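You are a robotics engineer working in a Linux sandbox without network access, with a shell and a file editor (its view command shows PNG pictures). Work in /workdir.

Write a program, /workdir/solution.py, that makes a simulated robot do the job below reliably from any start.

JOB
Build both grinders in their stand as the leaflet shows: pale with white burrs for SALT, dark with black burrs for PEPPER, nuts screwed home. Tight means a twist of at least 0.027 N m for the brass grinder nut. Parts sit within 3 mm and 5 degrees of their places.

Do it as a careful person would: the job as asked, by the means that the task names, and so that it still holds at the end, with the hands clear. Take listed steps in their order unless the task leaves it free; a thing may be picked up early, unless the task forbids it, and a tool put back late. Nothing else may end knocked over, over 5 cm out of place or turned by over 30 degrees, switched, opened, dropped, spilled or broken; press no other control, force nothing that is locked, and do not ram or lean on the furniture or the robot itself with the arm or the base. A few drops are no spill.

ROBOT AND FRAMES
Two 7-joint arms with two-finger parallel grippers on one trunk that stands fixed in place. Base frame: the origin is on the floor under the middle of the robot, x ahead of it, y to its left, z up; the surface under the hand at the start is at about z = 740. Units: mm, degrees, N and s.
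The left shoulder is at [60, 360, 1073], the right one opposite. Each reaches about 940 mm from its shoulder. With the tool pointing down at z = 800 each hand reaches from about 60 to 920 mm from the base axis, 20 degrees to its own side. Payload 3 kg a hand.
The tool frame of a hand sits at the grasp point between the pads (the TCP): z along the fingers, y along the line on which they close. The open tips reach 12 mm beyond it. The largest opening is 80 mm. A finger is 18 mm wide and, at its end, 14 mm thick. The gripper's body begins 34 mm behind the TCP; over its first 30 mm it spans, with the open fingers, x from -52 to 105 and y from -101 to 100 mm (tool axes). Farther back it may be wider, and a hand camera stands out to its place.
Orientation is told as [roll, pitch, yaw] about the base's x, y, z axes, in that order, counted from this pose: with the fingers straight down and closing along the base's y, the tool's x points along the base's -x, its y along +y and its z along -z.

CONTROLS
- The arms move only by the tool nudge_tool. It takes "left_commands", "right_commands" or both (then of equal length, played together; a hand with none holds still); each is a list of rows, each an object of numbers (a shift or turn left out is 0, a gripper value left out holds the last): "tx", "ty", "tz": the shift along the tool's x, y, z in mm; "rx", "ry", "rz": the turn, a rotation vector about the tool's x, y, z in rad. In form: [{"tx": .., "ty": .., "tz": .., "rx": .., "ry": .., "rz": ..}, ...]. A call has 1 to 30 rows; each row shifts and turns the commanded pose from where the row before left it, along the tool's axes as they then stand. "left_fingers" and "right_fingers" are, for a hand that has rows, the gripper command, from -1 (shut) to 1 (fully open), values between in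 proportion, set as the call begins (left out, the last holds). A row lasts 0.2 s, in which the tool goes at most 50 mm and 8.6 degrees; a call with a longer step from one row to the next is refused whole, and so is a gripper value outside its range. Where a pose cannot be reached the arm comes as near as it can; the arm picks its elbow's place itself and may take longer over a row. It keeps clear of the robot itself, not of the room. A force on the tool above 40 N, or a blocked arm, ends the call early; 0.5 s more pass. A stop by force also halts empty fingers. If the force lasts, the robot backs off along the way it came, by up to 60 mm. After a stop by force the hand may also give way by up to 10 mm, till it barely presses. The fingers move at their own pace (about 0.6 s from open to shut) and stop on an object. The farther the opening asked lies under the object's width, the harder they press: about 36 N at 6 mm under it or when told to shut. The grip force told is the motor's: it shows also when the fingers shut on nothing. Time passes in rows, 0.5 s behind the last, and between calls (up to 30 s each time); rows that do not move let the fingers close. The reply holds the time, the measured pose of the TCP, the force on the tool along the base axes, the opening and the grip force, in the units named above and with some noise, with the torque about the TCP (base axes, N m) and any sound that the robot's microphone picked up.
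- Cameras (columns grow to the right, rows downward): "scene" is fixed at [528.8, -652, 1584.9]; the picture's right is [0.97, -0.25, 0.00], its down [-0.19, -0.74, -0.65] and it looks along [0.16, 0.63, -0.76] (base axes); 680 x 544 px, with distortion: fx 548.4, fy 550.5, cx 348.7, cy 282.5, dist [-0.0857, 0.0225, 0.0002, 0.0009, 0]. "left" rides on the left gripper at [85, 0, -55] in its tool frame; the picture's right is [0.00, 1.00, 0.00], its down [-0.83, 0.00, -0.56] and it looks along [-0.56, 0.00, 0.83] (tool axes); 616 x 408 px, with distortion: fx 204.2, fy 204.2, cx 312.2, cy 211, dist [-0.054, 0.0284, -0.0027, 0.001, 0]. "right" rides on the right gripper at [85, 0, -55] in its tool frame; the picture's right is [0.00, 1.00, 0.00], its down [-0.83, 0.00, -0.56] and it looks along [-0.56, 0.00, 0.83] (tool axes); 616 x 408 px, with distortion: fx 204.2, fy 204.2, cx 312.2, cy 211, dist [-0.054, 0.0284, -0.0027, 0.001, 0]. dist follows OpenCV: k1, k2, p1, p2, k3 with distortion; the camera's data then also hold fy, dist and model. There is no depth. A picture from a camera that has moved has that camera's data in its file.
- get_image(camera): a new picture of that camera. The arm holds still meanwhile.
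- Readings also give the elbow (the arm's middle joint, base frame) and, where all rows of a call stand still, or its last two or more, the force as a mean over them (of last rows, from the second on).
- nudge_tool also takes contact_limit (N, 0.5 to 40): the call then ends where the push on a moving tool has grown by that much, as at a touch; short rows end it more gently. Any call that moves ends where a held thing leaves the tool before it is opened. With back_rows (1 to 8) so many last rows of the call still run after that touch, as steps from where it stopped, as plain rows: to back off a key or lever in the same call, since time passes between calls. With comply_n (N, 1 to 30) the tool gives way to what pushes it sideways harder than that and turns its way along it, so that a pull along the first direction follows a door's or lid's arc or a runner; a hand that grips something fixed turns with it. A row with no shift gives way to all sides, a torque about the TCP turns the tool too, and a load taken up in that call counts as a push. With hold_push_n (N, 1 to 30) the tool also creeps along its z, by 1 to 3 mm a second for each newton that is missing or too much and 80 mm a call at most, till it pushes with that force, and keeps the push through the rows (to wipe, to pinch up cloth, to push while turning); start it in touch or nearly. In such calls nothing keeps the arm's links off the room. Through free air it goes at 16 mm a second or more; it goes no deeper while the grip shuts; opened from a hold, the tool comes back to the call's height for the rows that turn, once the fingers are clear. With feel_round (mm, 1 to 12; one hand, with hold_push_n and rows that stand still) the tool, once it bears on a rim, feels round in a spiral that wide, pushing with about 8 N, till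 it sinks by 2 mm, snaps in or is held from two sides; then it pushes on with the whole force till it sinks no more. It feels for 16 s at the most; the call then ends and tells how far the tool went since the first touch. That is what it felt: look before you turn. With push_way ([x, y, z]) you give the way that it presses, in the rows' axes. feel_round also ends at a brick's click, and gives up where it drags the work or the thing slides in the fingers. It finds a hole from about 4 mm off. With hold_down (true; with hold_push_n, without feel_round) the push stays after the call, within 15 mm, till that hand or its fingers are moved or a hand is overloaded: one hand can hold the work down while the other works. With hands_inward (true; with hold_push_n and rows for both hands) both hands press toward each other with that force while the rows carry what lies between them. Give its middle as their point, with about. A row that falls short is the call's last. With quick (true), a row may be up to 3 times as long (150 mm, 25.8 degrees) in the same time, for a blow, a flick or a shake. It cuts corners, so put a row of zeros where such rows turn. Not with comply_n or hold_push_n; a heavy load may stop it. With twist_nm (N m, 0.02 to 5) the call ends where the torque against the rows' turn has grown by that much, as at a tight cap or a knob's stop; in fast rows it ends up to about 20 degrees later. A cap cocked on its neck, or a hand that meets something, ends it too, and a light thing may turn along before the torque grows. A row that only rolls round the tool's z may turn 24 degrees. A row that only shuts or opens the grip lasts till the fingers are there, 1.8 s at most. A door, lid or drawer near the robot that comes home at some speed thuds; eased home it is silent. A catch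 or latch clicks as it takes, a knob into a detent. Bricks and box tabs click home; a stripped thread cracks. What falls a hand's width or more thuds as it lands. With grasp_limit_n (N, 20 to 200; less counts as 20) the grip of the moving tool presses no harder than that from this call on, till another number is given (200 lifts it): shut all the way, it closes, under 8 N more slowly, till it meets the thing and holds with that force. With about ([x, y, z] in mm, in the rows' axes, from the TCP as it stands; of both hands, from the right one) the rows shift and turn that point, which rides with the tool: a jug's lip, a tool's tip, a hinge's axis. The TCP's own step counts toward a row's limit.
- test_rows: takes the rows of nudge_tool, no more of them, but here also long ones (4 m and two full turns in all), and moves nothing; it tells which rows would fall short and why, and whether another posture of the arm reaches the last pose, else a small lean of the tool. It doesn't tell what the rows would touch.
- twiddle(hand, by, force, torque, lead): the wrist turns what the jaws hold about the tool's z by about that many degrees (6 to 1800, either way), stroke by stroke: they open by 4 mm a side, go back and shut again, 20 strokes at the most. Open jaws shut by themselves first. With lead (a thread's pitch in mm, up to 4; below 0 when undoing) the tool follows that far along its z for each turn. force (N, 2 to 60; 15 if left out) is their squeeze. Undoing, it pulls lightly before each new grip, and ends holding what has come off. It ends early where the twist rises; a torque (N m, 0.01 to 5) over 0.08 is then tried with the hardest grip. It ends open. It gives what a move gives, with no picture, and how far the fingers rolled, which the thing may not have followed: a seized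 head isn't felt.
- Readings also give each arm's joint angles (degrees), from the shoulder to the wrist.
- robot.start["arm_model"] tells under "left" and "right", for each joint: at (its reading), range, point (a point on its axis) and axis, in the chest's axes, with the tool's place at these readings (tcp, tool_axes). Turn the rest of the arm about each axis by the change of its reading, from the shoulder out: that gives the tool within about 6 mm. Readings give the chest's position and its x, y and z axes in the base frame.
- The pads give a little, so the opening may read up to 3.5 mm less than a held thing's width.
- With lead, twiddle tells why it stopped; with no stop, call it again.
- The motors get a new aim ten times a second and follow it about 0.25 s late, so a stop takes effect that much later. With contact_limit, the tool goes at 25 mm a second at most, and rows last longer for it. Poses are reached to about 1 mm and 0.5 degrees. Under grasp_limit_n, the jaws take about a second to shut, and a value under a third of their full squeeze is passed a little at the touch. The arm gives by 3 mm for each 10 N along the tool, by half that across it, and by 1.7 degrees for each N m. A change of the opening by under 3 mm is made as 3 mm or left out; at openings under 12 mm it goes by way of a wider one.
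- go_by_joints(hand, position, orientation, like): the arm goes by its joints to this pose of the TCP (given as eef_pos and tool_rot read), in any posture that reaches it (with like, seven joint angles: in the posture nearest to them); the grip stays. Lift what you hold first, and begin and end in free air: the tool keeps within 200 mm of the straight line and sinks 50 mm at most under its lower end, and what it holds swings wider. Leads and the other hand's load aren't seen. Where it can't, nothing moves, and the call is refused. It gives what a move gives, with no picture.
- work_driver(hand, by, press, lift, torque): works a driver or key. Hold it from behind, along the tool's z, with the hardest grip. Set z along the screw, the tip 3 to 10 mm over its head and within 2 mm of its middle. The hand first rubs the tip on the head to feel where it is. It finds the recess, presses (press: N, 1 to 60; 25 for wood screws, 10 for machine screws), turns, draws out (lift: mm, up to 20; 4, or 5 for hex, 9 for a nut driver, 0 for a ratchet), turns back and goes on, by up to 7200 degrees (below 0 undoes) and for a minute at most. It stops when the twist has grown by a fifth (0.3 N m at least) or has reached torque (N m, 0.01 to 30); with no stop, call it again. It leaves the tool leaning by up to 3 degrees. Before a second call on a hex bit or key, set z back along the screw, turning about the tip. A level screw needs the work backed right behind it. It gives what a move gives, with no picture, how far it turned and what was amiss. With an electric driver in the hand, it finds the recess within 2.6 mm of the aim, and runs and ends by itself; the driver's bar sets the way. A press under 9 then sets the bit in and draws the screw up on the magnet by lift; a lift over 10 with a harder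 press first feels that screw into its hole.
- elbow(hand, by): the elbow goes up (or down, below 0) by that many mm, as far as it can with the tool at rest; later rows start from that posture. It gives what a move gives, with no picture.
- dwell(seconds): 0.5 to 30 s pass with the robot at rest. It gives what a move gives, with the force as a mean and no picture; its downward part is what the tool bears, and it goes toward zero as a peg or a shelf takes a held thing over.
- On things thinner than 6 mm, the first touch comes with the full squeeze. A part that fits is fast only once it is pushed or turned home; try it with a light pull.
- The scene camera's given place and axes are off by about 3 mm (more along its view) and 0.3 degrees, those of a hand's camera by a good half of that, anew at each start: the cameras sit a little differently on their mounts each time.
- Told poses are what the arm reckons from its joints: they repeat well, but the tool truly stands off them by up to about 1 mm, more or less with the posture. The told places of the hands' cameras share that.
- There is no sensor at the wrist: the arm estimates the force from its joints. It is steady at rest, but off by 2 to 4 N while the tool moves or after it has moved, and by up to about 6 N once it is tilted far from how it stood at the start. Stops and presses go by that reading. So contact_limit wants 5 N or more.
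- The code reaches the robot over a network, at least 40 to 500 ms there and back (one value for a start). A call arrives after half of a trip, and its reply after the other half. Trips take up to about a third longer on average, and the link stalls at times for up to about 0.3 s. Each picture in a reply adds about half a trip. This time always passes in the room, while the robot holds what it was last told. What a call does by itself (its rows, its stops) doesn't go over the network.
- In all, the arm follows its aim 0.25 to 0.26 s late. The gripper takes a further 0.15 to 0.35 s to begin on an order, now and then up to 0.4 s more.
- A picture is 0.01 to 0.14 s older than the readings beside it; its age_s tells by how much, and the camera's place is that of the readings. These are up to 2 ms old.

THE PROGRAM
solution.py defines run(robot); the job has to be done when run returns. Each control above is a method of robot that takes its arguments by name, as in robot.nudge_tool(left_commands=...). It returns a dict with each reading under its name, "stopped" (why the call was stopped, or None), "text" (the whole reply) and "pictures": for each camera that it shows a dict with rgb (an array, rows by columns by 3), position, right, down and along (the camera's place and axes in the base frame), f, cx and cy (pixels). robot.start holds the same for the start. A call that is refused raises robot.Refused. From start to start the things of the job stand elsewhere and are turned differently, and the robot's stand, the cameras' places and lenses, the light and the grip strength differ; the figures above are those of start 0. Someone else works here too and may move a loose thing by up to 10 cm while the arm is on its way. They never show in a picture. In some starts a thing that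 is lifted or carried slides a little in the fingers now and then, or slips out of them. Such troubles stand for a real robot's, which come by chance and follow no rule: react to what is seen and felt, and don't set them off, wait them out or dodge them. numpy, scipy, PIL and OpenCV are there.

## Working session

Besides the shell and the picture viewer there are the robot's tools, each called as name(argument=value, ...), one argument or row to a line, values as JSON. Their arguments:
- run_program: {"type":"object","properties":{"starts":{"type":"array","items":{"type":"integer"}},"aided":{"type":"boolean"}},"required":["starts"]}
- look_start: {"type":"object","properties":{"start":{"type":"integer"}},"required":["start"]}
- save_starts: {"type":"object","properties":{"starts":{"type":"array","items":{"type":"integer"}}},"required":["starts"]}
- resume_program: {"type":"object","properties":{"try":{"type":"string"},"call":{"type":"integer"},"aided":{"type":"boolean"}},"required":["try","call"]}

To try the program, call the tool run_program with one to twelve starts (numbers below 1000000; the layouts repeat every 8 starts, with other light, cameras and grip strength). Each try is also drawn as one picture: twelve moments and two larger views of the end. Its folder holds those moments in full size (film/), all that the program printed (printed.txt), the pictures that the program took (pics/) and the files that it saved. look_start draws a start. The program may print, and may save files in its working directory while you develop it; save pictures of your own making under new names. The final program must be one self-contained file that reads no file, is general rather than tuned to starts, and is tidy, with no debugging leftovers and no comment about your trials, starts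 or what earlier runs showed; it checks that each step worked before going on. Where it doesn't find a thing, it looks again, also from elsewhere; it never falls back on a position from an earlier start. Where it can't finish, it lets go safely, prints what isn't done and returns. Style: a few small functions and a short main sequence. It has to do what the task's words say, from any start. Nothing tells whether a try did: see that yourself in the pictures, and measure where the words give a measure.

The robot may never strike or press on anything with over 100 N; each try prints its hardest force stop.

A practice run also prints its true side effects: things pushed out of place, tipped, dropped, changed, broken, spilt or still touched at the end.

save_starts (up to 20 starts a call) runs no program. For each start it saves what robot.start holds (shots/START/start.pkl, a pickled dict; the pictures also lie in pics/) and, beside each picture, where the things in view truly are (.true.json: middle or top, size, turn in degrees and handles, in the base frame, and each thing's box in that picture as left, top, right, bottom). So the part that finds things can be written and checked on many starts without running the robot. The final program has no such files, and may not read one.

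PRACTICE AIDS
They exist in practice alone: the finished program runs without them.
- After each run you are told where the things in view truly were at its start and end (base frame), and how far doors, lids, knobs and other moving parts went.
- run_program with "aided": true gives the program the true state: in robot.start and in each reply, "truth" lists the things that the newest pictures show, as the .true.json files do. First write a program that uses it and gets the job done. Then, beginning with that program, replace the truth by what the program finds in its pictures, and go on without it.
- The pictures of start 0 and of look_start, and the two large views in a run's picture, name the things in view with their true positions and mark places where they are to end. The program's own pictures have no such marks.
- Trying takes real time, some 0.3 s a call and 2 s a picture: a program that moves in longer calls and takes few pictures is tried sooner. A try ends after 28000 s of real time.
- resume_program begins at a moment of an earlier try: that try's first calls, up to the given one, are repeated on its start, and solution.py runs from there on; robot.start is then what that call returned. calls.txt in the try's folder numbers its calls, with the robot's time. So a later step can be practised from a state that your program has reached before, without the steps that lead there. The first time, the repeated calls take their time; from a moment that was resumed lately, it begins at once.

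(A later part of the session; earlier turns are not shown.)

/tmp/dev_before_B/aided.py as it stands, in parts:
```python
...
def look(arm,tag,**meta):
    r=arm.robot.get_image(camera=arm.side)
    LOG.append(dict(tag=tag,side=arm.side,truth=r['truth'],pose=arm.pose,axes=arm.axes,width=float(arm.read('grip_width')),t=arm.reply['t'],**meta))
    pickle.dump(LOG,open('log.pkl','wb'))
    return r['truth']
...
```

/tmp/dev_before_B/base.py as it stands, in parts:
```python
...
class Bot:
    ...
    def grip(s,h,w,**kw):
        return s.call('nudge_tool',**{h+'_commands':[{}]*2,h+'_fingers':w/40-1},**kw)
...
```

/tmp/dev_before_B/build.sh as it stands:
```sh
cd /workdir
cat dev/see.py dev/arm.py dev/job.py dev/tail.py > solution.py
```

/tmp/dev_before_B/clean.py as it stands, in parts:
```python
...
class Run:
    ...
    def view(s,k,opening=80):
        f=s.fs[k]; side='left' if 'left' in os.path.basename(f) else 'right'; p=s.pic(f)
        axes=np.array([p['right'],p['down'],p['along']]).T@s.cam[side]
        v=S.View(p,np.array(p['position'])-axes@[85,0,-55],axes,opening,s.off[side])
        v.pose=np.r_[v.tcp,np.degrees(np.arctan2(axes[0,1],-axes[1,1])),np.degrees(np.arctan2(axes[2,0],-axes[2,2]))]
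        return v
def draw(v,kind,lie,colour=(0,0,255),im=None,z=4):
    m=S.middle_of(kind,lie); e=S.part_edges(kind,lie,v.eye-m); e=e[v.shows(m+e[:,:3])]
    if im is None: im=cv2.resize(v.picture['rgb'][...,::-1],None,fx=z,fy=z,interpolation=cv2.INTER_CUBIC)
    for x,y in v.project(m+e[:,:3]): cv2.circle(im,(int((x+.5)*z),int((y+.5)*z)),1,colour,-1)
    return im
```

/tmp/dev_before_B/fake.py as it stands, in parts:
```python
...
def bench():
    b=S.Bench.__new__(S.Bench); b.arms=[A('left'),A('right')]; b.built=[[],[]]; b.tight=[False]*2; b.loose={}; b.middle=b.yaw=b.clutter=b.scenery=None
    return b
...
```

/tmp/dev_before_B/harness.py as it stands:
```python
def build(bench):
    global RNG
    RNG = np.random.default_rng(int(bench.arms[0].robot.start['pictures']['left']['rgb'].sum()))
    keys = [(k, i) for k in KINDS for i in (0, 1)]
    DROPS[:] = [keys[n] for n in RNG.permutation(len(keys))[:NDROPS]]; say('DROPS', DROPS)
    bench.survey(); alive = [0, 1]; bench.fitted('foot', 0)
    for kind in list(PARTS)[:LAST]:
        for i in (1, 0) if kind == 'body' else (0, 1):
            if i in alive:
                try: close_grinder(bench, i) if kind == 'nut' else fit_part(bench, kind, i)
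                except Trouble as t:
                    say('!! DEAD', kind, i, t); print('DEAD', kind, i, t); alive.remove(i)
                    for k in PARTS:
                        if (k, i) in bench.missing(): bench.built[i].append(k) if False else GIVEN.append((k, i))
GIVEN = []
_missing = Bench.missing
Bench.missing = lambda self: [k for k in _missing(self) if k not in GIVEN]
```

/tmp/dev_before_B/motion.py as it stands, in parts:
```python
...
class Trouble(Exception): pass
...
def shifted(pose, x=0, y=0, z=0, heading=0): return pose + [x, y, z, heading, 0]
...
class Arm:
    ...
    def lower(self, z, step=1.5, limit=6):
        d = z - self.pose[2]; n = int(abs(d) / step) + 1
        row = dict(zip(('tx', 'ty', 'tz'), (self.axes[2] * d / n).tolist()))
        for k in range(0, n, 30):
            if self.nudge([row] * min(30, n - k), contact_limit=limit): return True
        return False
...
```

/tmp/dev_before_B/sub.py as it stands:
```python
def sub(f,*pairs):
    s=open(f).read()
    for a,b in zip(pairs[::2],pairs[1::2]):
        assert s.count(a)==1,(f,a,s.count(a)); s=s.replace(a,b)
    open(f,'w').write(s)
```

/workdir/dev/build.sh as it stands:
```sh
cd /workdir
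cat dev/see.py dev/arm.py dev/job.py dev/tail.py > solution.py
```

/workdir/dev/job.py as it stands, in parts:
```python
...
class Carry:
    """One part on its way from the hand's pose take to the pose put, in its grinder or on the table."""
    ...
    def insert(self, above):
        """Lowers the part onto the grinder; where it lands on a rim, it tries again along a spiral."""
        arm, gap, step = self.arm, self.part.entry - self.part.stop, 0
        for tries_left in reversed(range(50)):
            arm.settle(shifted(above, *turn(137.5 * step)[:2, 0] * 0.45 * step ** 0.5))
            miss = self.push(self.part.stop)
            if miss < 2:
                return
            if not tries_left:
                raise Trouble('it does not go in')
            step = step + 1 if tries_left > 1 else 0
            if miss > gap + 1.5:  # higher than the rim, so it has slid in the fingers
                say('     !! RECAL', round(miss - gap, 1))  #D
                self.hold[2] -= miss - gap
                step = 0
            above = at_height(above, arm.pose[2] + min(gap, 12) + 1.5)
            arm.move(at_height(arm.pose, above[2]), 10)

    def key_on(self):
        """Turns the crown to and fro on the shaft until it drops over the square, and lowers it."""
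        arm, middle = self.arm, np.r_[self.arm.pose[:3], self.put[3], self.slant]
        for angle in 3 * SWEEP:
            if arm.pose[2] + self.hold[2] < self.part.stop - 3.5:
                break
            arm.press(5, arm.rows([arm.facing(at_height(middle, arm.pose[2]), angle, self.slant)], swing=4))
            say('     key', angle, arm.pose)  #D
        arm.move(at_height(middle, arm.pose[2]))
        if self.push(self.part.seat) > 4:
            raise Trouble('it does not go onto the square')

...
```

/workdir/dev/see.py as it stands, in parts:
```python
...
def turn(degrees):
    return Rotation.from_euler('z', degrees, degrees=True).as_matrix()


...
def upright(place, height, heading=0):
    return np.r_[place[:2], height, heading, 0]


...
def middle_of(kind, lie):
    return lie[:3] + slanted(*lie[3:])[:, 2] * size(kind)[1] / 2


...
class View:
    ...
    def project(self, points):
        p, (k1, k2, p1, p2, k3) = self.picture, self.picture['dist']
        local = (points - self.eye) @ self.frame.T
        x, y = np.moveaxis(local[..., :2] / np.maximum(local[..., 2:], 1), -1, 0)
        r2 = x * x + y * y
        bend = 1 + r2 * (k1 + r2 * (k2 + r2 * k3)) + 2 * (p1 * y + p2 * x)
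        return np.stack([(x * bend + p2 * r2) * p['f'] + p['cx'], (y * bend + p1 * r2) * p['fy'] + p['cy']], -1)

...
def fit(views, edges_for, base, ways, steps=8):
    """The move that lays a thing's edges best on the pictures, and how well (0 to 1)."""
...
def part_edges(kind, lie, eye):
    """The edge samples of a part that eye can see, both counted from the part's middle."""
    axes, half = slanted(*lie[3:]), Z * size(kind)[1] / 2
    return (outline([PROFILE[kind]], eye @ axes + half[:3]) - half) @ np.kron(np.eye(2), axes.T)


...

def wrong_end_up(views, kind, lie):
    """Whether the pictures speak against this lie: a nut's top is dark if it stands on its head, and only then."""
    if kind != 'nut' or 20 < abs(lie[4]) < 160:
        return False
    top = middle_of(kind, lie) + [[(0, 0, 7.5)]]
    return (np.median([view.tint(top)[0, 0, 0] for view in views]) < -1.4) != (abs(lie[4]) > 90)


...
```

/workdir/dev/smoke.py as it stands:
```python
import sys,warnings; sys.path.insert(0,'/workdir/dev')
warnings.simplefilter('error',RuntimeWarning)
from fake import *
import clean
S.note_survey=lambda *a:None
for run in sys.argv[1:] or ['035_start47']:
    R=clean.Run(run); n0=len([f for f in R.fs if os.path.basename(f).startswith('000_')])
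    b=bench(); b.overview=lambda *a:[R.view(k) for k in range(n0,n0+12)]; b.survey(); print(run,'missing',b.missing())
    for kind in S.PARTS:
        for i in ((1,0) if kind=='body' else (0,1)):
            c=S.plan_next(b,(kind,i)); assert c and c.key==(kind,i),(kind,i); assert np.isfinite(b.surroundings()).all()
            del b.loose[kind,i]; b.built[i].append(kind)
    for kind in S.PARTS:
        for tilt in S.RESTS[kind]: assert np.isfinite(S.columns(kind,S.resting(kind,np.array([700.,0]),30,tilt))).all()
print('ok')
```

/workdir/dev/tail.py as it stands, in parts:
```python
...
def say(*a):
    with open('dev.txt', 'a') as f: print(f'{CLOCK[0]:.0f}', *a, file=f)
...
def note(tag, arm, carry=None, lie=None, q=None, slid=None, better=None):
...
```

```bash
cd /workdir && sh dev/build.sh && cat > /tmp/cock.py <<'E'
import sys; sys.path.insert(0,'/workdir/dev')
from clean import *
import time
R=Run('037_start11')
X,Y,Z,ROLL,PITCH,YAW=np.eye(6)
ims=[]
for run,n,op in [('038',120,68),('039',165,68),('040',113,68),('041',159,68),('042',134,68),('042',136,68),('040',111,52),('041',157,52)]:
    R.fs=[f'/workdir/runs/{run}_start11/pics/{n}_right.png']; v=R.view(0,op)
    pocket=np.array([766.6,-52.4,740])
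    seat=S.upright(pocket,754,33); m=S.middle_of('foot',seat)
    t=time.time()
    ed=lambda eye:S.part_edges('foot',seat,eye)
    a,qa=S.fit([v],ed,m,[3*X,3*Y,1.5*Z],3)
    b,qb=S.fit([v],ed,m+(0,0,2),[3*X,3*Y,3*Z,8*ROLL,8*PITCH],2)
    c,qc=S.fit([v],ed,m+(0,0,2),[3*X,3*Y,4*Z],4)
    print(run,n,'home',a,round(qa,2),'free',b+2*Z,round(qb,2),'z',c+2*Z,round(qc,2),round(time.time()-t,1))
    im=draw(v,'foot',S.shifted(seat,*a[:3]),z=3); x,y=(v.project(m)*3).astype(int); ims.append(im[max(0,y-210):max(0,y-210)+420,x-240:x+240])
cv2.imwrite('/tmp/m.png',np.vstack([np.hstack(ims[:3]),np.hstack(ims[3:6])]))
E
python /tmp/cock.py
```

```text
038 120 home [-0.08 -0.08 -1.13  0.    0.    0.  ] 0.52 free [ 0.28 -0.24  0.1  -1.66  1.55  0.  ] 0.53 z [-0.07 -0.07 -1.13  0.    0.    0.  ] 0.52 0.2
039 165 home [-0.34 -0.23  0.73  0.    0.    0.  ] 0.52 free [-1.11 -0.9   0.12 -2.63  1.06  0.  ] 0.53 z [-0.39 -0.23  0.7   0.    0.    0.  ] 0.52 0.2
040 113 home [-0.25  0.26 -0.28  0.    0.    0.  ] 0.51 free [-0.99 -0.16 -1.   -1.43  1.57  0.  ] 0.52 z [-0.29  0.26 -0.35  0.    0.    0.  ] 0.51 0.2
041 159 home [ 0.43 -0.07  0.45  0.    0.    0.  ] 0.51 free [-0.73 -0.7  -0.66 -1.63  1.51  0.  ] 0.52 z [ 0.37 -0.11  0.37  0.    0.    0.  ] 0.51 0.2
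042 134 home [-2.6  -0.38  0.68  0.    0.    0.  ] 0.48 free [ 2.61  1.52  4.86  2.92 -9.59  0.  ] 0.54 z [-2.63 -0.37  0.59  0.    0.    0.  ] 0.48 0.2
042 136 home [-2.36 -0.46  0.89  0.    0.    0.  ] 0.47 free [ 2.44  1.5   4.69  2.81 -8.66  0.  ] 0.53 z [-2.3  -0.41  0.94  0.    0.    0.  ] 0.47 0.2
040 111 home [-1.13 -2.03  2.25  0.    0.    0.  ] 0.45 free [-2.23 -1.5   3.22  1.96  6.92  0.  ] 0.48 z [ 1.01 -0.41  6.22  0.    0.    0.  ] 0.48 0.2
041 157 home [-3.3  -2.29  1.26  0.    0.    0.  ] 0.47 free [-0.9  -0.5   2.43  5.54 -5.36  0.  ] 0.52 z [-3.27 -2.28  1.3   0.    0.    0.  ] 0.47 0.2
```

View /tmp/m.png

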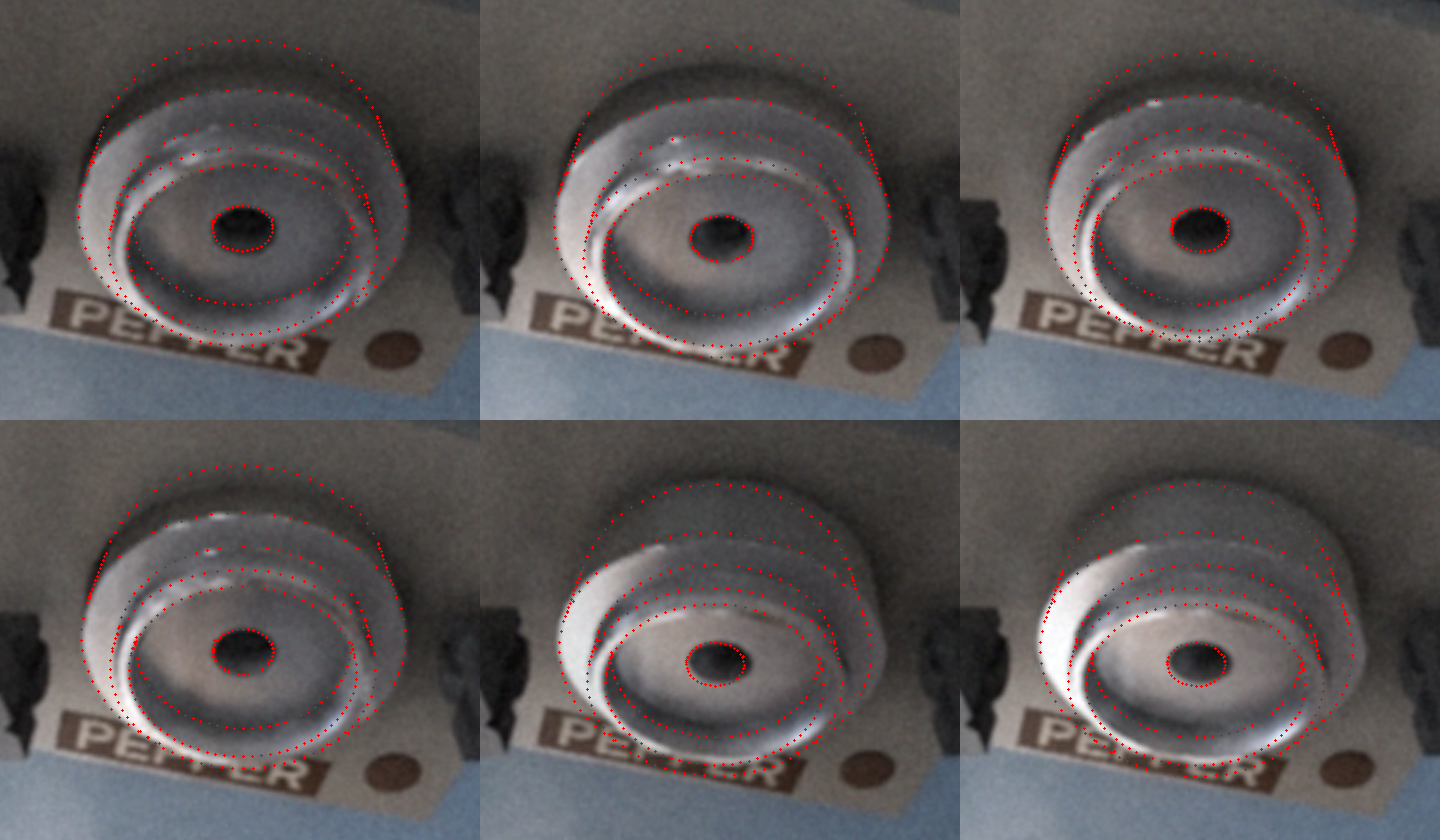

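```bash
cd /workdir && python - <<'E'
import sys; sys.path.insert(0,'dev')
from sub import sub
sub('dev/see.py', '''def wrong_end_up(''', '''def askew(view, kind, lie):
    """Whether a part stands higher or more aslant than in this lie."""
    edges_for, raised = functools.partial(part_edges, kind, lie), middle_of(kind, lie) + (0, 0, 2.5)
    move, quality = fit([view], edges_for, raised, [3 * X, 3 * Y, 3.5 * Z, 8 * ROLL, 8 * PITCH], 2)
    say('     !! askew?', move, round(quality, 2))  #D
    return move[2] > 0 or np.linalg.norm(move[3:]) > 5.5


def wrong_end_up(''')
sub('dev/job.py', '''            if miss < 2:
                return
''', '''            if miss < 2:
                return
            if self.kind == 'foot' and miss < gap - 1:
                return self.drop_in()
''', '''    def key_on(self):''', '''    def drop_in(self):
        """Lets a foot that sticks in the mouth of its pocket find its own way down, and takes it again if it does not."""
        self.arm.grip(self.width + 14)
        view = self.arm.look()
        note('drop', self.arm, self, self.bench.seat(*self.key), 1)  #D
        if askew(view, *(self.kind, self.bench.seat(*self.key))):
            self.arm.lower(self.put[2] + 3)
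            self.arm.grip(0)
            raise Trouble('it sits askew')

    def key_on(self):'''.replace("*(self.kind, self.bench.seat(*self.key))","self.kind, self.bench.seat(*self.key)"))
E
sh dev/build.sh && python dev/smoke.py 035_start47 && cat dev/harness.py >> solution.py && cat >> solution.py <<'E'
KINDS = ['foot']; NDROPS = 0; LAST = 1
_line_up = Carry.line_up; TRIED = set()
def line_up(self):
    p = _line_up(self)
    if self.key not in TRIED:
        TRIED.add(self.key); r, a = RNG.uniform(0.7, 2.6), RNG.uniform(0, 360); say('!! TEST OFFSET', round(r, 1), round(a)); p = shifted(p, *turn(a)[:2, 0] * r)
    return p
Carry.line_up = line_up
E
```

```text
035_start47 missing []
ok
```

run_program(
  starts=[8,9,10,11,12,13,14,15],
  aided=true,
)

```text
start 8: the program ran to its end; ended at 137 s after 96 calls; force stops 0; side effects: none; picture: runs/043_start8/film.png
truly, at the start (base frame, mm): grinder stand middle [774.0, -31.0, 751.0], turned -74.0 degrees; grinder foot middle [640.0, 118.0, 751.0], turned -84.0 degrees; white burr shaft middle [861.0, -310.0, 818.0], turned -86.0 degrees; white burr ring middle [654.0, 252.0, 749.0], turned -58.0 degrees; grinder spring middle [829.0, 127.0, 751.0], turned -107.0 degrees; pale grinder body middle [895.0, 302.0, 785.0], turned -94.0 degrees; pale grinder crown middle [784.0, 278.0, 759.0], turned -73.0 degrees; grinder foot middle [646.0, -42.0, 751.0], turned -58.0 degrees; black burr shaft middle [856.0, -240.0, 818.0], turned -86.0 degrees; black burr ring middle [632.0, -233.0, 749.0], turned -67.0 degrees; grinder spring middle [809.0, -176.0, 751.0], turned -97.0 degrees; dark grinder body middle [813.0, 193.0, 785.0], turned -80.0 degrees; dark grinder crown middle [707.0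, -288.0, 759.0], turned -72.0 degrees; brass grinder nut middle [886.0, 370.0, 748.0], turned -130.0 degrees; brass grinder nut middle [752.0, -381.0, 748.0], turned -68.0 degrees
truly, at the end (base frame, mm): grinder stand middle [774.0, -31.0, 751.0], turned -74.0 degrees; grinder foot middle [760.0, 18.0, 765.0], turned -88.0 degrees; white burr shaft middle [861.0, -310.0, 818.0], turned -86.0 degrees; white burr ring middle [654.0, 252.0, 749.0], turned -58.0 degrees; grinder spring middle [829.0, 127.0, 751.0], turned -107.0 degrees; pale grinder body middle [895.0, 302.0, 785.0], turned -94.0 degrees; pale grinder crown middle [784.0, 278.0, 759.0], turned -73.0 degrees; grinder foot middle [787.0, -78.0, 765.0], turned -46.0 degrees; black burr shaft middle [856.0, -240.0, 818.0], turned -86.0 degrees; black burr ring middle [632.0, -233.0, 749.0], turned -67.0 degrees; grinder spring middle [809.0, -176.0, 751.0], turned -97.0 degrees; dark grinder body middle [813.0, 193.0, 785.0], turned -80.0 degrees; dark grinder crown middle [707.0, -288.0, 759.0], turned -72.0 degrees; brass grinder nut middle [886.0, 370.0, 748.0], turned -130.0 degrees; brass grinder nut middle [752.0, -381.0, 748.0], turned -68.0 degrees; drying rack arm middle [761.0, 528.0, 760.0], turned -90.0 degrees
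truly, parts that move: pizza box lid flap turns from 90 (shut) to 0 (open) degrees: 0 at the start, 0 to 0 on the way, 0 at the end
SALT: shaft not fitted, ring not fitted, spring not fitted, body not fitted, crown not fitted, nut not fitted, nut not tight
PEPPER: shaft not fitted, ring not fitted, spring not fitted, body not fitted, crown not fitted, nut not fitted, nut not tight

start 9: the program ran to its end; ended at 265 s after 191 calls; force stops 0; side effects: none; picture: runs/043_start9/film.png
truly, at the start (base frame, mm): grinder stand middle [758.0, -1.0, 751.0], turned -119.0 degrees; grinder foot middle [665.0, 177.0, 751.0], turned -83.0 degrees; white burr shaft middle [856.0, -281.0, 818.0], turned -94.0 degrees; white burr ring middle [681.0, 270.0, 749.0], turned -91.0 degrees; grinder spring middle [813.0, 178.0, 751.0], turned -104.0 degrees; pale grinder body middle [902.0, 324.0, 785.0], turned -79.0 degrees; pale grinder crown middle [746.0, 245.0, 759.0], turned -105.0 degrees; grinder foot middle [626.0, -187.0, 751.0], turned -103.0 degrees; black burr shaft middle [861.0, -211.0, 818.0], turned -94.0 degrees; black burr ring middle [693.0, -197.0, 749.0], turned -88.0 degrees; grinder spring middle [775.0, -186.0, 751.0], turned -58.0 degrees; dark grinder body middle [880.0, 205.0, 785.0], turned -113.0 degrees; dark grinder crown middle [725.0, -281.0, 759.0], turned -54.0 degrees; brass grinder nut middle [634.0, 282.0, 748.0], turned -66.0 degrees; brass grinder nut middle [675.0, -379.0, 748.0], turned -61.0 degrees; shaft block middle [859.0, -246.0, 749.0], turned -94.0 degrees
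truly, at the end (base frame, mm): grinder stand middle [758.0, -1.0, 751.0], turned -119.0 degrees; grinder foot middle [783.0, 43.0, 765.0], turned -90.0 degrees; white burr shaft middle [856.0, -281.0, 818.0], turned -94.0 degrees; white burr ring middle [681.0, 270.0, 749.0], turned -91.0 degrees; grinder spring middle [813.0, 178.0, 751.0], turned -104.0 degrees; pale grinder body middle [902.0, 324.0, 785.0], turned -79.0 degrees; pale grinder crown middle [746.0, 245.0, 759.0], turned -105.0 degrees; grinder foot middle [735.0, -44.0, 765.0], turned -95.0 degrees; black burr shaft middle [861.0, -211.0, 818.0], turned -94.0 degrees; black burr ring middle [693.0, -197.0, 749.0], turned -88.0 degrees; grinder spring middle [775.0, -186.0, 751.0], turned -58.0 degrees; dark grinder body middle [880.0, 205.0, 785.0], turned -113.0 degrees; dark grinder crown middle [725.0, -281.0, 759.0], turned -54.0 degrees; brass grinder nut middle [634.0, 282.0, 748.0], turned -66.0 degrees; brass grinder nut middle [675.0, -379.0, 748.0], turned -61.0 degrees; drying rack arm middle [761.0, 528.0, 760.0], turned -90.0 degrees
truly, parts that move: pizza box lid flap turns from 90 (shut) to 0 (open) degrees: 0 at the start, 0 to 0 on the way, 0 at the end
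The foot for PEPPER: it sits askew
SALT: shaft not fitted, ring not fitted, spring not fitted, body not fitted, crown not fitted, nut not fitted, nut not tight
PEPPER: shaft not fitted, ring not fitted, spring not fitted, body not fitted, crown not fitted, nut not fitted, nut not tight

start 10: the program ran to its end; ended at 262 s after 189 calls; force stops 0; side effects: none; picture: runs/043_start10/film.png
truly, at the start (base frame, mm): grinder stand middle [770.0, -1.0, 751.0], turned -118.0 degrees; grinder foot middle [627.0, 104.0, 751.0], turned -116.0 degrees; white burr shaft middle [852.0, -321.0, 818.0], turned -96.0 degrees; white burr ring middle [672.0, 284.0, 749.0], turned -64.0 degrees; grinder spring middle [806.0, 140.0, 751.0], turned -116.0 degrees; pale grinder body middle [916.0, 318.0, 785.0], turned -74.0 degrees; pale grinder crown middle [747.0, 248.0, 759.0], turned -95.0 degrees; grinder foot middle [641.0, -180.0, 751.0], turned -54.0 degrees; black burr shaft middle [860.0, -251.0, 818.0], turned -96.0 degrees; black burr ring middle [715.0, -317.0, 749.0], turned -88.0 degrees; grinder spring middle [774.0, -176.0, 751.0], turned -123.0 degrees; dark grinder body middle [882.0, 238.0, 785.0], turned -97.0 degrees; dark grinder crown middle [751.0, -239.0, 759.0], turned -77.0 degrees; brass grinder nut middle [684.0, 372.0, 748.0], turned -53.0 degrees; brass grinder nut middle [627.0, -342.0, 748.0], turned -121.0 degrees
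truly, at the end (base frame, mm): grinder stand middle [770.0, -1.0, 751.0], turned -118.0 degrees; grinder foot middle [793.0, 44.0, 765.0], turned -113.0 degrees; white burr shaft middle [852.0, -321.0, 818.0], turned -96.0 degrees; white burr ring middle [672.0, 284.0, 749.0], turned -64.0 degrees; grinder spring middle [806.0, 140.0, 751.0], turned -116.0 degrees; pale grinder body middle [916.0, 318.0, 785.0], turned -74.0 degrees; pale grinder crown middle [747.0, 248.0, 759.0], turned -95.0 degrees; grinder foot middle [746.0, -46.0, 765.0], turned -53.0 degrees; black burr shaft middle [860.0, -251.0, 818.0], turned -96.0 degrees; black burr ring middle [715.0, -317.0, 749.0], turned -88.0 degrees; grinder spring middle [774.0, -176.0, 751.0], turned -123.0 degrees; dark grinder body middle [882.0, 238.0, 785.0], turned -97.0 degrees; dark grinder crown middle [751.0, -239.0, 759.0], turned -77.0 degrees; brass grinder nut middle [684.0, 372.0, 748.0], turned -53.0 degrees; brass grinder nut middle [627.0, -342.0, 748.0], turned -121.0 degrees; drying rack arm middle [761.0, 528.0, 760.0], turned -90.0 degrees
truly, parts that move: pizza box lid flap turns from 90 (shut) to 0 (open) degrees: 0 at the start, 0 to 0 on the way, 0 at the end
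The foot for PEPPER: it sits askew
SALT: shaft not fitted, ring not fitted, spring not fitted, body not fitted, crown not fitted, nut not fitted, nut not tight
PEPPER: shaft not fitted, ring not fitted, spring not fitted, body not fitted, crown not fitted, nut not fitted, nut not tight

start 11: the program ran to its end; ended at 147 s after 118 calls; force stops 0; side effects: none; picture: runs/043_start11/film.png
truly, at the start (base frame, mm): grinder stand middle [751.0, -5.0, 751.0], turned -72.0 degrees; grinder foot middle [624.0, 141.0, 751.0], turned -111.0 degrees; white burr shaft middle [899.0, -242.0, 818.0], turned -93.0 degrees; white burr ring middle [716.0, 293.0, 749.0], turned -110.0 degrees; grinder spring middle [682.0, 161.0, 751.0], turned -93.0 degrees; pale grinder body middle [941.0, 271.0, 785.0], turned -58.0 degrees; pale grinder crown middle [844.0, 216.0, 759.0], turned -83.0 degrees; grinder foot middle [628.0, -90.0, 751.0], turned -111.0 degrees; black burr shaft middle [903.0, -172.0, 818.0], turned -93.0 degrees; black burr ring middle [696.0, -254.0, 749.0], turned -89.0 degrees; grinder spring middle [719.0, -210.0, 751.0], turned -71.0 degrees; dark grinder body middle [892.0, 138.0, 785.0], turned -107.0 degrees; dark grinder crown middle [801.0, -259.0, 759.0], turned -85.0 degrees; brass grinder nut middle [686.0, 369.0, 748.0], turned -111.0 degrees; brass grinder nut middle [738.0, -390.0, 748.0], turned -79.0 degrees; drying rack arm middle [761.0, 528.0, 760.0], turned -90.0 degrees
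truly, at the end (base frame, mm): grinder stand middle [751.0, -5.0, 751.0], turned -72.0 degrees; grinder foot middle [736.0, 43.0, 765.0], turned -119.0 degrees; white burr shaft middle [899.0, -242.0, 818.0], turned -93.0 degrees; white burr ring middle [716.0, 293.0, 749.0], turned -110.0 degrees; grinder spring middle [682.0, 161.0, 751.0], turned -93.0 degrees; pale grinder body middle [941.0, 271.0, 785.0], turned -58.0 degrees; pale grinder crown middle [844.0, 216.0, 759.0], turned -83.0 degrees; grinder foot middle [767.0, -52.0, 765.0], turned -103.0 degrees; black burr shaft middle [903.0, -172.0, 818.0], turned -93.0 degrees; black burr ring middle [696.0, -254.0, 749.0], turned -89.0 degrees; grinder spring middle [719.0, -210.0, 751.0], turned -71.0 degrees; dark grinder body middle [892.0, 138.0, 785.0], turned -107.0 degrees; dark grinder crown middle [801.0, -259.0, 759.0], turned -85.0 degrees; brass grinder nut middle [738.0, -390.0, 748.0], turned -79.0 degrees; drying rack arm middle [761.0, 528.0, 760.0], turned -90.0 degrees; drying rack arm middle [761.0, 573.0, 760.0], turned -90.0 degrees
truly, parts that move: pizza box lid flap turns from 90 (shut) to 0 (open) degrees: 0 at the start, 0 to 0 on the way, 0 at the end; pizza box left lid wing turns from 90 (shut) to 0 (open) degrees: 0 at the start, 0 to 0 on the way, 0 at the end; pizza box lid turns from 90 (shut) to 0 (open) degrees: 0 at the start, 0 to 0 on the way, 0 at the end
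SALT: shaft not fitted, ring not fitted, spring not fitted, body not fitted, crown not fitted, nut not fitted, nut not tight
PEPPER: shaft not fitted, ring not fitted, spring not fitted, body not fitted, crown not fitted, nut not fitted, nut not tight

start 12: the program ran to its end; ended at 142 s after 100 calls; force stops 0; side effects: none; picture: runs/043_start12/film.png
truly, at the start (base frame, mm): grinder stand middle [796.0, -44.0, 751.0], turned -113.0 degrees; grinder foot middle [697.0, 143.0, 751.0], turned -89.0 degrees; white burr shaft middle [864.0, -289.0, 818.0], turned -91.0 degrees; white burr ring middle [633.0, 185.0, 749.0], turned -94.0 degrees; grinder spring middle [670.0, 88.0, 751.0], turned -66.0 degrees; pale grinder body middle [945.0, 263.0, 785.0], turned -91.0 degrees; pale grinder crown middle [748.0, 289.0, 759.0], turned -101.0 degrees; grinder foot middle [654.0, -128.0, 751.0], turned -99.0 degrees; black burr shaft middle [865.0, -219.0, 818.0], turned -91.0 degrees; black burr ring middle [643.0, -224.0, 749.0], turned -97.0 degrees; grinder spring middle [684.0, -192.0, 751.0], turned -88.0 degrees; dark grinder body middle [855.0, 249.0, 785.0], turned -78.0 degrees; dark grinder crown middle [742.0, -258.0, 759.0], turned -68.0 degrees; brass grinder nut middle [792.0, 399.0, 748.0], turned -122.0 degrees; brass grinder nut middle [640.0, -280.0, 748.0], turned -94.0 degrees; shaft block middle [865.0, -254.0, 749.0], turned -91.0 degrees
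truly, at the end (base frame, mm): grinder stand middle [796.0, -44.0, 751.0], turned -113.0 degrees; grinder foot middle [816.0, 1.0, 765.0], turned -125.0 degrees; white burr shaft middle [864.0, -289.0, 818.0], turned -91.0 degrees; grinder spring middle [670.0, 88.0, 751.0], turned -66.0 degrees; pale grinder body middle [945.0, 263.0, 785.0], turned -91.0 degrees; pale grinder crown middle [748.0, 289.0, 759.0], turned -101.0 degrees; grinder foot middle [777.0, -89.0, 765.0], turned -69.0 degrees; black burr shaft middle [865.0, -219.0, 818.0], turned -91.0 degrees; black burr ring middle [643.0, -224.0, 749.0], turned -97.0 degrees; grinder spring middle [684.0, -192.0, 751.0], turned -88.0 degrees; dark grinder body middle [855.0, 249.0, 785.0], turned -78.0 degrees; dark grinder crown middle [742.0, -258.0, 759.0], turned -68.0 degrees; brass grinder nut middle [792.0, 399.0, 748.0], turned -122.0 degrees; brass grinder nut middle [640.0, -280.0, 748.0], turned -94.0 degrees; drying rack arm middle [761.0, 528.0, 760.0], turned -90.0 degrees; pizza box lid flap middle [780.0, -592.0, 741.0], turned to 0.0 degrees (shut 90.0, open 0.0)
truly, parts that move: pizza box lid flap turns from 90 (shut) to 0 (open) degrees: 0 at the start, 0 to 0 on the way, 0 at the end
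SALT: shaft not fitted, ring not fitted, spring not fitted, body not fitted, crown not fitted, nut not fitted, nut not tight
PEPPER: shaft not fitted, ring not fitted, spring not fitted, body not fitted, crown not fitted, nut not fitted, nut not tight

start 13: the program ran to its end; ended at 181 s after 121 calls; force stops 0; side effects: none; picture: runs/043_start13/film.png
truly, at the start (base frame, mm): grinder stand middle [751.0, -7.0, 751.0], turned -69.0 degrees; grinder foot middle [638.0, 165.0, 751.0], turned -82.0 degrees; white burr shaft middle [882.0, -197.0, 818.0], turned -94.0 degrees; white burr ring middle [620.0, 236.0, 749.0], turned -115.0 degrees; grinder spring middle [793.0, 160.0, 751.0], turned -57.0 degrees; pale grinder body middle [861.0, 341.0, 785.0], turned -113.0 degrees; pale grinder crown middle [763.0, 289.0, 759.0], turned -73.0 degrees; grinder foot middle [624.0, -183.0, 751.0], turned -105.0 degrees; black burr shaft middle [887.0, -127.0, 818.0], turned -94.0 degrees; black burr ring middle [800.0, -182.0, 749.0], turned -104.0 degrees; grinder spring middle [718.0, -186.0, 751.0], turned -82.0 degrees; dark grinder body middle [859.0, 238.0, 785.0], turned -100.0 degrees; dark grinder crown middle [762.0, -290.0, 759.0], turned -97.0 degrees; brass grinder nut middle [725.0, 222.0, 748.0], turned -81.0 degrees; brass grinder nut middle [799.0, -387.0, 748.0], turned -89.0 degrees; shaft block middle [885.0, -162.0, 749.0], turned -94.0 degrees
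truly, at the end (base frame, mm): grinder stand middle [751.0, -7.0, 751.0], turned -69.0 degrees; grinder foot middle [733.0, 40.0, 765.0], turned -89.0 degrees; white burr shaft middle [882.0, -197.0, 818.0], turned -94.0 degrees; white burr ring middle [620.0, 236.0, 749.0], turned -115.0 degrees; grinder spring middle [793.0, 160.0, 751.0], turned -57.0 degrees; pale grinder body middle [861.0, 341.0, 785.0], turned -113.0 degrees; pale grinder crown middle [763.0, 289.0, 759.0], turned -73.0 degrees; grinder foot middle [768.0, -54.0, 765.0], turned -89.0 degrees; black burr shaft middle [887.0, -127.0, 818.0], turned -94.0 degrees; black burr ring middle [800.0, -182.0, 749.0], turned -104.0 degrees; grinder spring middle [718.0, -186.0, 751.0], turned -82.0 degrees; dark grinder body middle [859.0, 238.0, 785.0], turned -100.0 degrees; dark grinder crown middle [762.0, -290.0, 759.0], turned -97.0 degrees; brass grinder nut middle [725.0, 222.0, 748.0], turned -81.0 degrees; brass grinder nut middle [799.0, -387.0, 748.0], turned -89.0 degrees; drying rack arm middle [761.0, 528.0, 760.0], turned -90.0 degrees
truly, parts that move: pizza box lid flap turns from 90 (shut) to 0 (open) degrees: 0 at the start, 0 to 0 on the way, 0 at the end
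SALT: shaft not fitted, ring not fitted, spring not fitted, body not fitted, crown not fitted, nut not fitted, nut not tight
PEPPER: shaft not fitted, ring not fitted, spring not fitted, body not fitted, crown not fitted, nut not fitted, nut not tight

start 14: the program ran to its end; ended at 577 s after 327 calls; force stops 0; side effects: none; picture: runs/043_start14/film.png
truly, at the start (base frame, mm): grinder stand middle [800.0, -47.0, 751.0], turned -96.0 degrees; grinder foot middle [682.0, 97.0, 751.0], turned -61.0 degrees; white burr shaft middle [898.0, -236.0, 818.0], turned -91.0 degrees; white burr ring middle [621.0, 222.0, 749.0], turned -87.0 degrees; grinder spring middle [776.0, 208.0, 751.0], turned -70.0 degrees; pale grinder body middle [887.0, 310.0, 785.0], turned -85.0 degrees; pale grinder crown middle [694.0, 192.0, 759.0], turned -97.0 degrees; grinder foot middle [651.0, -44.0, 751.0], turned -122.0 degrees; black burr shaft middle [899.0, -166.0, 818.0], turned -91.0 degrees; black burr ring middle [600.0, -201.0, 749.0], turned -93.0 degrees; grinder spring middle [730.0, -221.0, 751.0], turned -98.0 degrees; dark grinder body middle [837.0, 167.0, 785.0], turned -104.0 degrees; dark grinder crown middle [684.0, -278.0, 759.0], turned -105.0 degrees; brass grinder nut middle [643.0, 359.0, 748.0], turned -91.0 degrees; brass grinder nut middle [787.0, -398.0, 748.0], turned -126.0 degrees
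truly, at the end (base frame, mm): grinder stand middle [800.0, -47.0, 751.0], turned -96.0 degrees; grinder foot middle [804.0, 2.0, 765.0], turned -114.0 degrees; white burr ring middle [621.0, 222.0, 749.0], turned -87.0 degrees; grinder spring middle [776.0, 208.0, 751.0], turned -70.0 degrees; pale grinder body middle [887.0, 310.0, 785.0], turned -85.0 degrees; grinder foot middle [796.0, -97.0, 765.0], turned -140.0 degrees; black burr ring middle [600.0, -201.0, 749.0], turned -93.0 degrees; grinder spring middle [730.0, -221.0, 751.0], turned -98.0 degrees; dark grinder body middle [837.0, 167.0, 785.0], turned -104.0 degrees; dark grinder crown middle [684.0, -278.0, 759.0], turned -105.0 degrees; brass grinder nut middle [643.0, 359.0, 748.0], turned -91.0 degrees; brass grinder nut middle [787.0, -398.0, 748.0], turned -126.0 degrees; drying rack arm middle [761.0, 528.0, 760.0], turned -90.0 degrees; drying rack arm middle [761.0, 573.0, 760.0], turned -90.0 degrees; pizza box lid flap middle [780.0, -592.0, 741.0], turned to 0.0 degrees (shut 90.0, open 0.0); dowel rest middle [765.0, 640.0, 750.0], turned -90.0 degrees
truly, parts that move: pizza box lid flap turns from 90 (shut) to 0 (open) degrees: 0 at the start, 0 to 0 on the way, 0 at the end
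The foot for PEPPER: it sits askew
SALT: shaft not fitted, ring not fitted, spring not fitted, body not fitted, crown not fitted, nut not fitted, nut not tight
PEPPER: shaft not fitted, ring not fitted, spring not fitted, body not fitted, crown not fitted, nut not fitted, nut not tight

start 15: the program ran to its end; ended at 146 s after 102 calls; force stops 0; side effects: none; picture: runs/043_start15/film.png
truly, at the start (base frame, mm): grinder stand middle [790.0, -44.0, 751.0], turned -77.0 degrees; grinder foot middle [630.0, 120.0, 751.0], turned -88.0 degrees; white burr shaft middle [889.0, -323.0, 818.0], turned -72.0 degrees; white burr ring middle [690.0, 238.0, 749.0], turned -98.0 degrees; grinder spring middle [818.0, 222.0, 751.0], turned -63.0 degrees; pale grinder body middle [854.0, 316.0, 785.0], turned -95.0 degrees; pale grinder crown middle [772.0, 286.0, 759.0], turned -116.0 degrees; grinder foot middle [641.0, -142.0, 751.0], turned -78.0 degrees; black burr shaft middle [867.0, -257.0, 818.0], turned -72.0 degrees; black burr ring middle [684.0, -215.0, 749.0], turned -123.0 degrees; grinder spring middle [800.0, -206.0, 751.0], turned -69.0 degrees; dark grinder body middle [890.0, 216.0, 785.0], turned -102.0 degrees; dark grinder crown middle [778.0, -263.0, 759.0], turned -84.0 degrees; brass grinder nut middle [660.0, 312.0, 748.0], turned -126.0 degrees; brass grinder nut middle [625.0, -257.0, 748.0], turned -96.0 degrees; shaft block middle [878.0, -290.0, 749.0], turned -72.0 degrees
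truly, at the end (base frame, mm): grinder stand middle [790.0, -44.0, 751.0], turned -77.0 degrees; grinder foot middle [779.0, 5.0, 765.0], turned -91.0 degrees; white burr shaft middle [889.0, -323.0, 818.0], turned -72.0 degrees; white burr ring middle [690.0, 238.0, 749.0], turned -98.0 degrees; grinder spring middle [818.0, 222.0, 751.0], turned -63.0 degrees; pale grinder body middle [854.0, 316.0, 785.0], turned -95.0 degrees; pale grinder crown middle [772.0, 286.0, 759.0], turned -116.0 degrees; grinder foot middle [801.0, -94.0, 765.0], turned -48.0 degrees; black burr shaft middle [867.0, -257.0, 818.0], turned -72.0 degrees; black burr ring middle [684.0, -215.0, 749.0], turned -123.0 degrees; grinder spring middle [800.0, -206.0, 751.0], turned -69.0 degrees; dark grinder body middle [890.0, 216.0, 785.0], turned -102.0 degrees; dark grinder crown middle [778.0, -263.0, 759.0], turned -84.0 degrees; brass grinder nut middle [660.0, 312.0, 748.0], turned -126.0 degrees; brass grinder nut middle [625.0, -257.0, 748.0], turned -96.0 degrees; drying rack arm middle [761.0, 528.0, 760.0], turned -90.0 degrees
truly, parts that move: pizza box lid flap turns from 90 (shut) to 0 (open) degrees: 0 at the start, 0 to 0 on the way, 0 at the end
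SALT: shaft not fitted, ring not fitted, spring not fitted, body not fitted, crown not fitted, nut not fitted, nut not tight
PEPPER: shaft not fitted, ring not fitted, spring not fitted, body not fitted, crown not fitted, nut not fitted, nut not tight
```

```bash
cd /workdir; for r in runs/043_*; do echo == $r; grep -E '!!|push|drop|PLAN|SURVEY' $r/dev.txt | cut -c1-150 | awk '/push/{n++; if(n>6) next} /PLAN/{n=0} {print}' | grep -v PLAN; done
```

```text
== runs/043_start10
36 SURVEY stand [770.2   0.  740. ] -117.8 0.59 max err 1.7 clutter 550
50    shows foot 0.29 0.34 !! ABSENT
69 !! TEST OFFSET 1.4 211
73      push 6.1 [793.3  42.9 783.4 -23.3  10.3] [-0.2 -1.9 -2.1]
75    drop q 1.00 w 68.0 err [ 0.1 -1.2  0. ] t0
75      !! askew? [-0.1  1.  -2.4 -0.5  2.6  0. ] 0.54
110 !! TEST OFFSET 1.1 37
114      push 5.5 [748.4 -43.8 782.4  24.6  10.3] [ 0.8 -0.3 -0.4]
116    drop q 1.00 w 68.0 err [0.8 1.5 0. ] t0
116      !! askew? [-2.1 -1.7 -0.8 -3.8  4.3  0. ] 0.52
120 !! TROUBLE it sits askew
208 SURVEY stand [770.3  -0.  740. ] -117.7 0.51 max err 1.7 clutter 551
246      push 5.2 [745.9 -44.6 781.9  24.8  10. ] [-1.8 -0.4 -0.4]
248    drop q 1.00 w 67.6 err [0.7 2.4 0. ] t0
248      !! askew? [-0.9 -1.4 -1.8 -0.5  0.8  0. ] 0.55
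== runs/043_start11
35 SURVEY stand [751.6  -4.2 740. ] -72.2 0.61 max err 1.7 clutter 595
48    shows foot 0.29 0.34 !! ABSENT
69 !! TEST OFFSET 2.5 254
74      push 7.6 [736.   40.3 784.5 -25.1  10.4] [0.2 0.5 1. ]
79      push 7.4 [735.8  40.1 784.3 -25.1  10.1] [ 1.2 -0.4  0.9]
84      push 7.8 [735.8  39.4 784.7 -25.1  10.1] [ 0.2 -0.8  1.6]
92      push 4.5 [735.   42.  781.4 -25.1  10. ] [-0.9  1.   0.7]
93    drop q 1.00 w 68.3 err [-0.2 -0.2  0. ] t0
93      !! askew? [-1.   0.8 -3.2 -0.2  1.8  0. ] 0.56
127 !! TEST OFFSET 2.3 282
132      push 3.6 [767.4 -52.4 780.3  33.3   9.9] [0.4 0.2 1.4]
134    drop q 1.00 w 67.9 err [-0.7  0.8  0. ] t0
134      !! askew? [-0.6 -1.3 -3.4 -2.2  2.   0. ] 0.52
== runs/043_start12
39 SURVEY stand [795.8 -41.8 740. ] -113.2 0.61 max err 2.1 clutter 573
53    shows foot 0.18 0.59 !! ABSENT
74 !! TEST OFFSET 1.4 225
79      push -0.3 [816.1   1.8 777.4 -25.   15. ] [2.1 2.2 0.8]
120 !! TEST OFFSET 1.6 58
125      push 6.2 [776.6 -89.3 783.   20.9   9.7] [ 0.2 -0.8 -1.4]
127    drop q 1.00 w 68.1 err [-0.9 -0.9  0. ] t0
127      !! askew? [-0.6  0.2 -3.4 -1.7  1.7  0. ] 0.53
== runs/043_start13
41 SURVEY stand [751.4  -4.7 740. ] -69.0 0.57 max err 3.4 clutter 650
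56    shows foot 0.28 0.38 !! ABSENT
83 !! TEST OFFSET 2.0 281
86      push 7.8 [734.7  37.6 785.5 -25.2  10.3] [-1.5  1.   1.9]
91      push 7.9 [733.6  37.8 785.6 -25.1  10.3] [-1.9 -0.8 -0.2]
100      push 7.6 [734.3  37.4 785.3 -25.1  10.5] [-2.6  1.   1.8]
106      push 7.4 [735.3  38.  785.1 -25.1  10.1] [-2.  -0.7  0.9]
114      push 6.3 [732.6  38.6 784.  -25.2  10.2] [-1.4 -0.8  2.2]
116    drop q 1.00 w 67.9 err [ 1.1 -0.2  0. ] t0
116      !! askew? [-1.3  0.5 -2.3  0.5  1.7  0. ] 0.53
158 !! TEST OFFSET 1.9 181
162      push 3.6 [768.  -53.2 781.1  33.5  10.1] [4.2 0.  0.2]
164    drop q 1.00 w 67.9 err [0.8 2.  0. ] t0
164      !! askew? [-1.7 -0.9 -3.4 -1.2  1.5  0. ] 0.55
== runs/043_start14
42 SURVEY stand [800.5 -45.6 740. ] -95.8 0.61 max err 2.0 clutter 591
58    shows foot 0.28 0.31 !! ABSENT
82 !! TEST OFFSET 1.9 213
87      push -0.0 [804.3   2.8 777.2 -25.5  14.8] [ 0.2 -0.5  0.9]
124 !! TEST OFFSET 2.2 164
132      push 6.0 [793.8 -94.7 783.8 -42.   29.8] [ 0.5 -1.3  0.6]
134    drop q 1.00 w 68.0 err [ 2.3  0.6 -4. ] t9 !! OFF
134      !! askew? [-1.4  1.4  1.1  3.5  4.   0. ] 0.45
139 !! TROUBLE it sits askew
412 SURVEY stand [800. -46. 740.] -95.4 0.53 max err 1.7 clutter 606 !! MISSING ('foot', 1)
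432    shows foot 0.16 0.44 !! ABSENT
521 SURVEY stand [799.6 -45.8 740. ] -95.3 0.54 max err 1.7 clutter 500
560      push 0.6 [795.4 -95.8 779.4 -42.   29.8] [-0.2  0.6  0.4]
== runs/043_start15
40 SURVEY stand [789.5 -44.2 740. ] -76.9 0.59 max err 1.8 clutter 587
54    shows foot 0.17 0.55 !! ABSENT
79 !! TEST OFFSET 1.4 38
83      push -0.1 [779.7   5.6 777.  -26.2  10.1] [-0.6 -1.  -0.4]
122 !! TEST OFFSET 1.7 38
128      push 3.7 [802.2 -93.2 780.2  30.1  10. ] [ 0.7 -1.4 -1.5]
130    drop q 1.00 w 68.0 err [-0.1  0.9  0. ] t0
130      !! askew? [-0.4 -1.  -3.4 -1.3  1.2  0. ] 0.5
== runs/043_start8
38 SURVEY stand [773.  -29.8 740. ] -73.7 0.6 max err 1.7 clutter 631
53    shows foot 0.27 0.33 !! ABSENT
74 !! TEST OFFSET 0.8 125
80      push 0.3 [758.9  17.7 776.9 -26.3  10. ] [-0.5  0.7  0.3]
117 !! TEST OFFSET 1.4 123
123      push 0.9 [786.5 -77.9 777.6  31.5  10. ] [ 2.   1.6 -0.7]
== runs/043_start9
36 SURVEY stand [758.5  -0.3 740. ] -118.9 0.58 max err 2.2 clutter 625
71 !! TEST OFFSET 1.5 67
78      push 3.7 [783.4  42.8 780.5 -23.6   9.9] [ 0.3 -1.5  0.5]
80    drop q 1.00 w 68.1 err [-0.8 -0.5  0. ] t0
80      !! askew? [ 0.4  0.2 -2.3  0.7  2.3  0. ] 0.58
115 !! TEST OFFSET 2.5 72
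121      push 4.8 [735.3 -42.8 782.   25.   10.1] [ 0.4 -0.2  0.2]
123    drop q 1.00 w 68.5 err [-1.8 -1.8 -4. ] t10 !! OFF
123      !! askew? [-0.9  1.2 -1.2  8.9 -2.   0. ] 0.55
127 !! TROUBLE it sits askew
216 SURVEY stand [758.8  -0.4 740. ] -119.2 0.51 max err 2.2 clutter 625
250      push -0.1 [734.5 -44.5 776.8  25.1  10.1] [1.6 0.  0. ]
```

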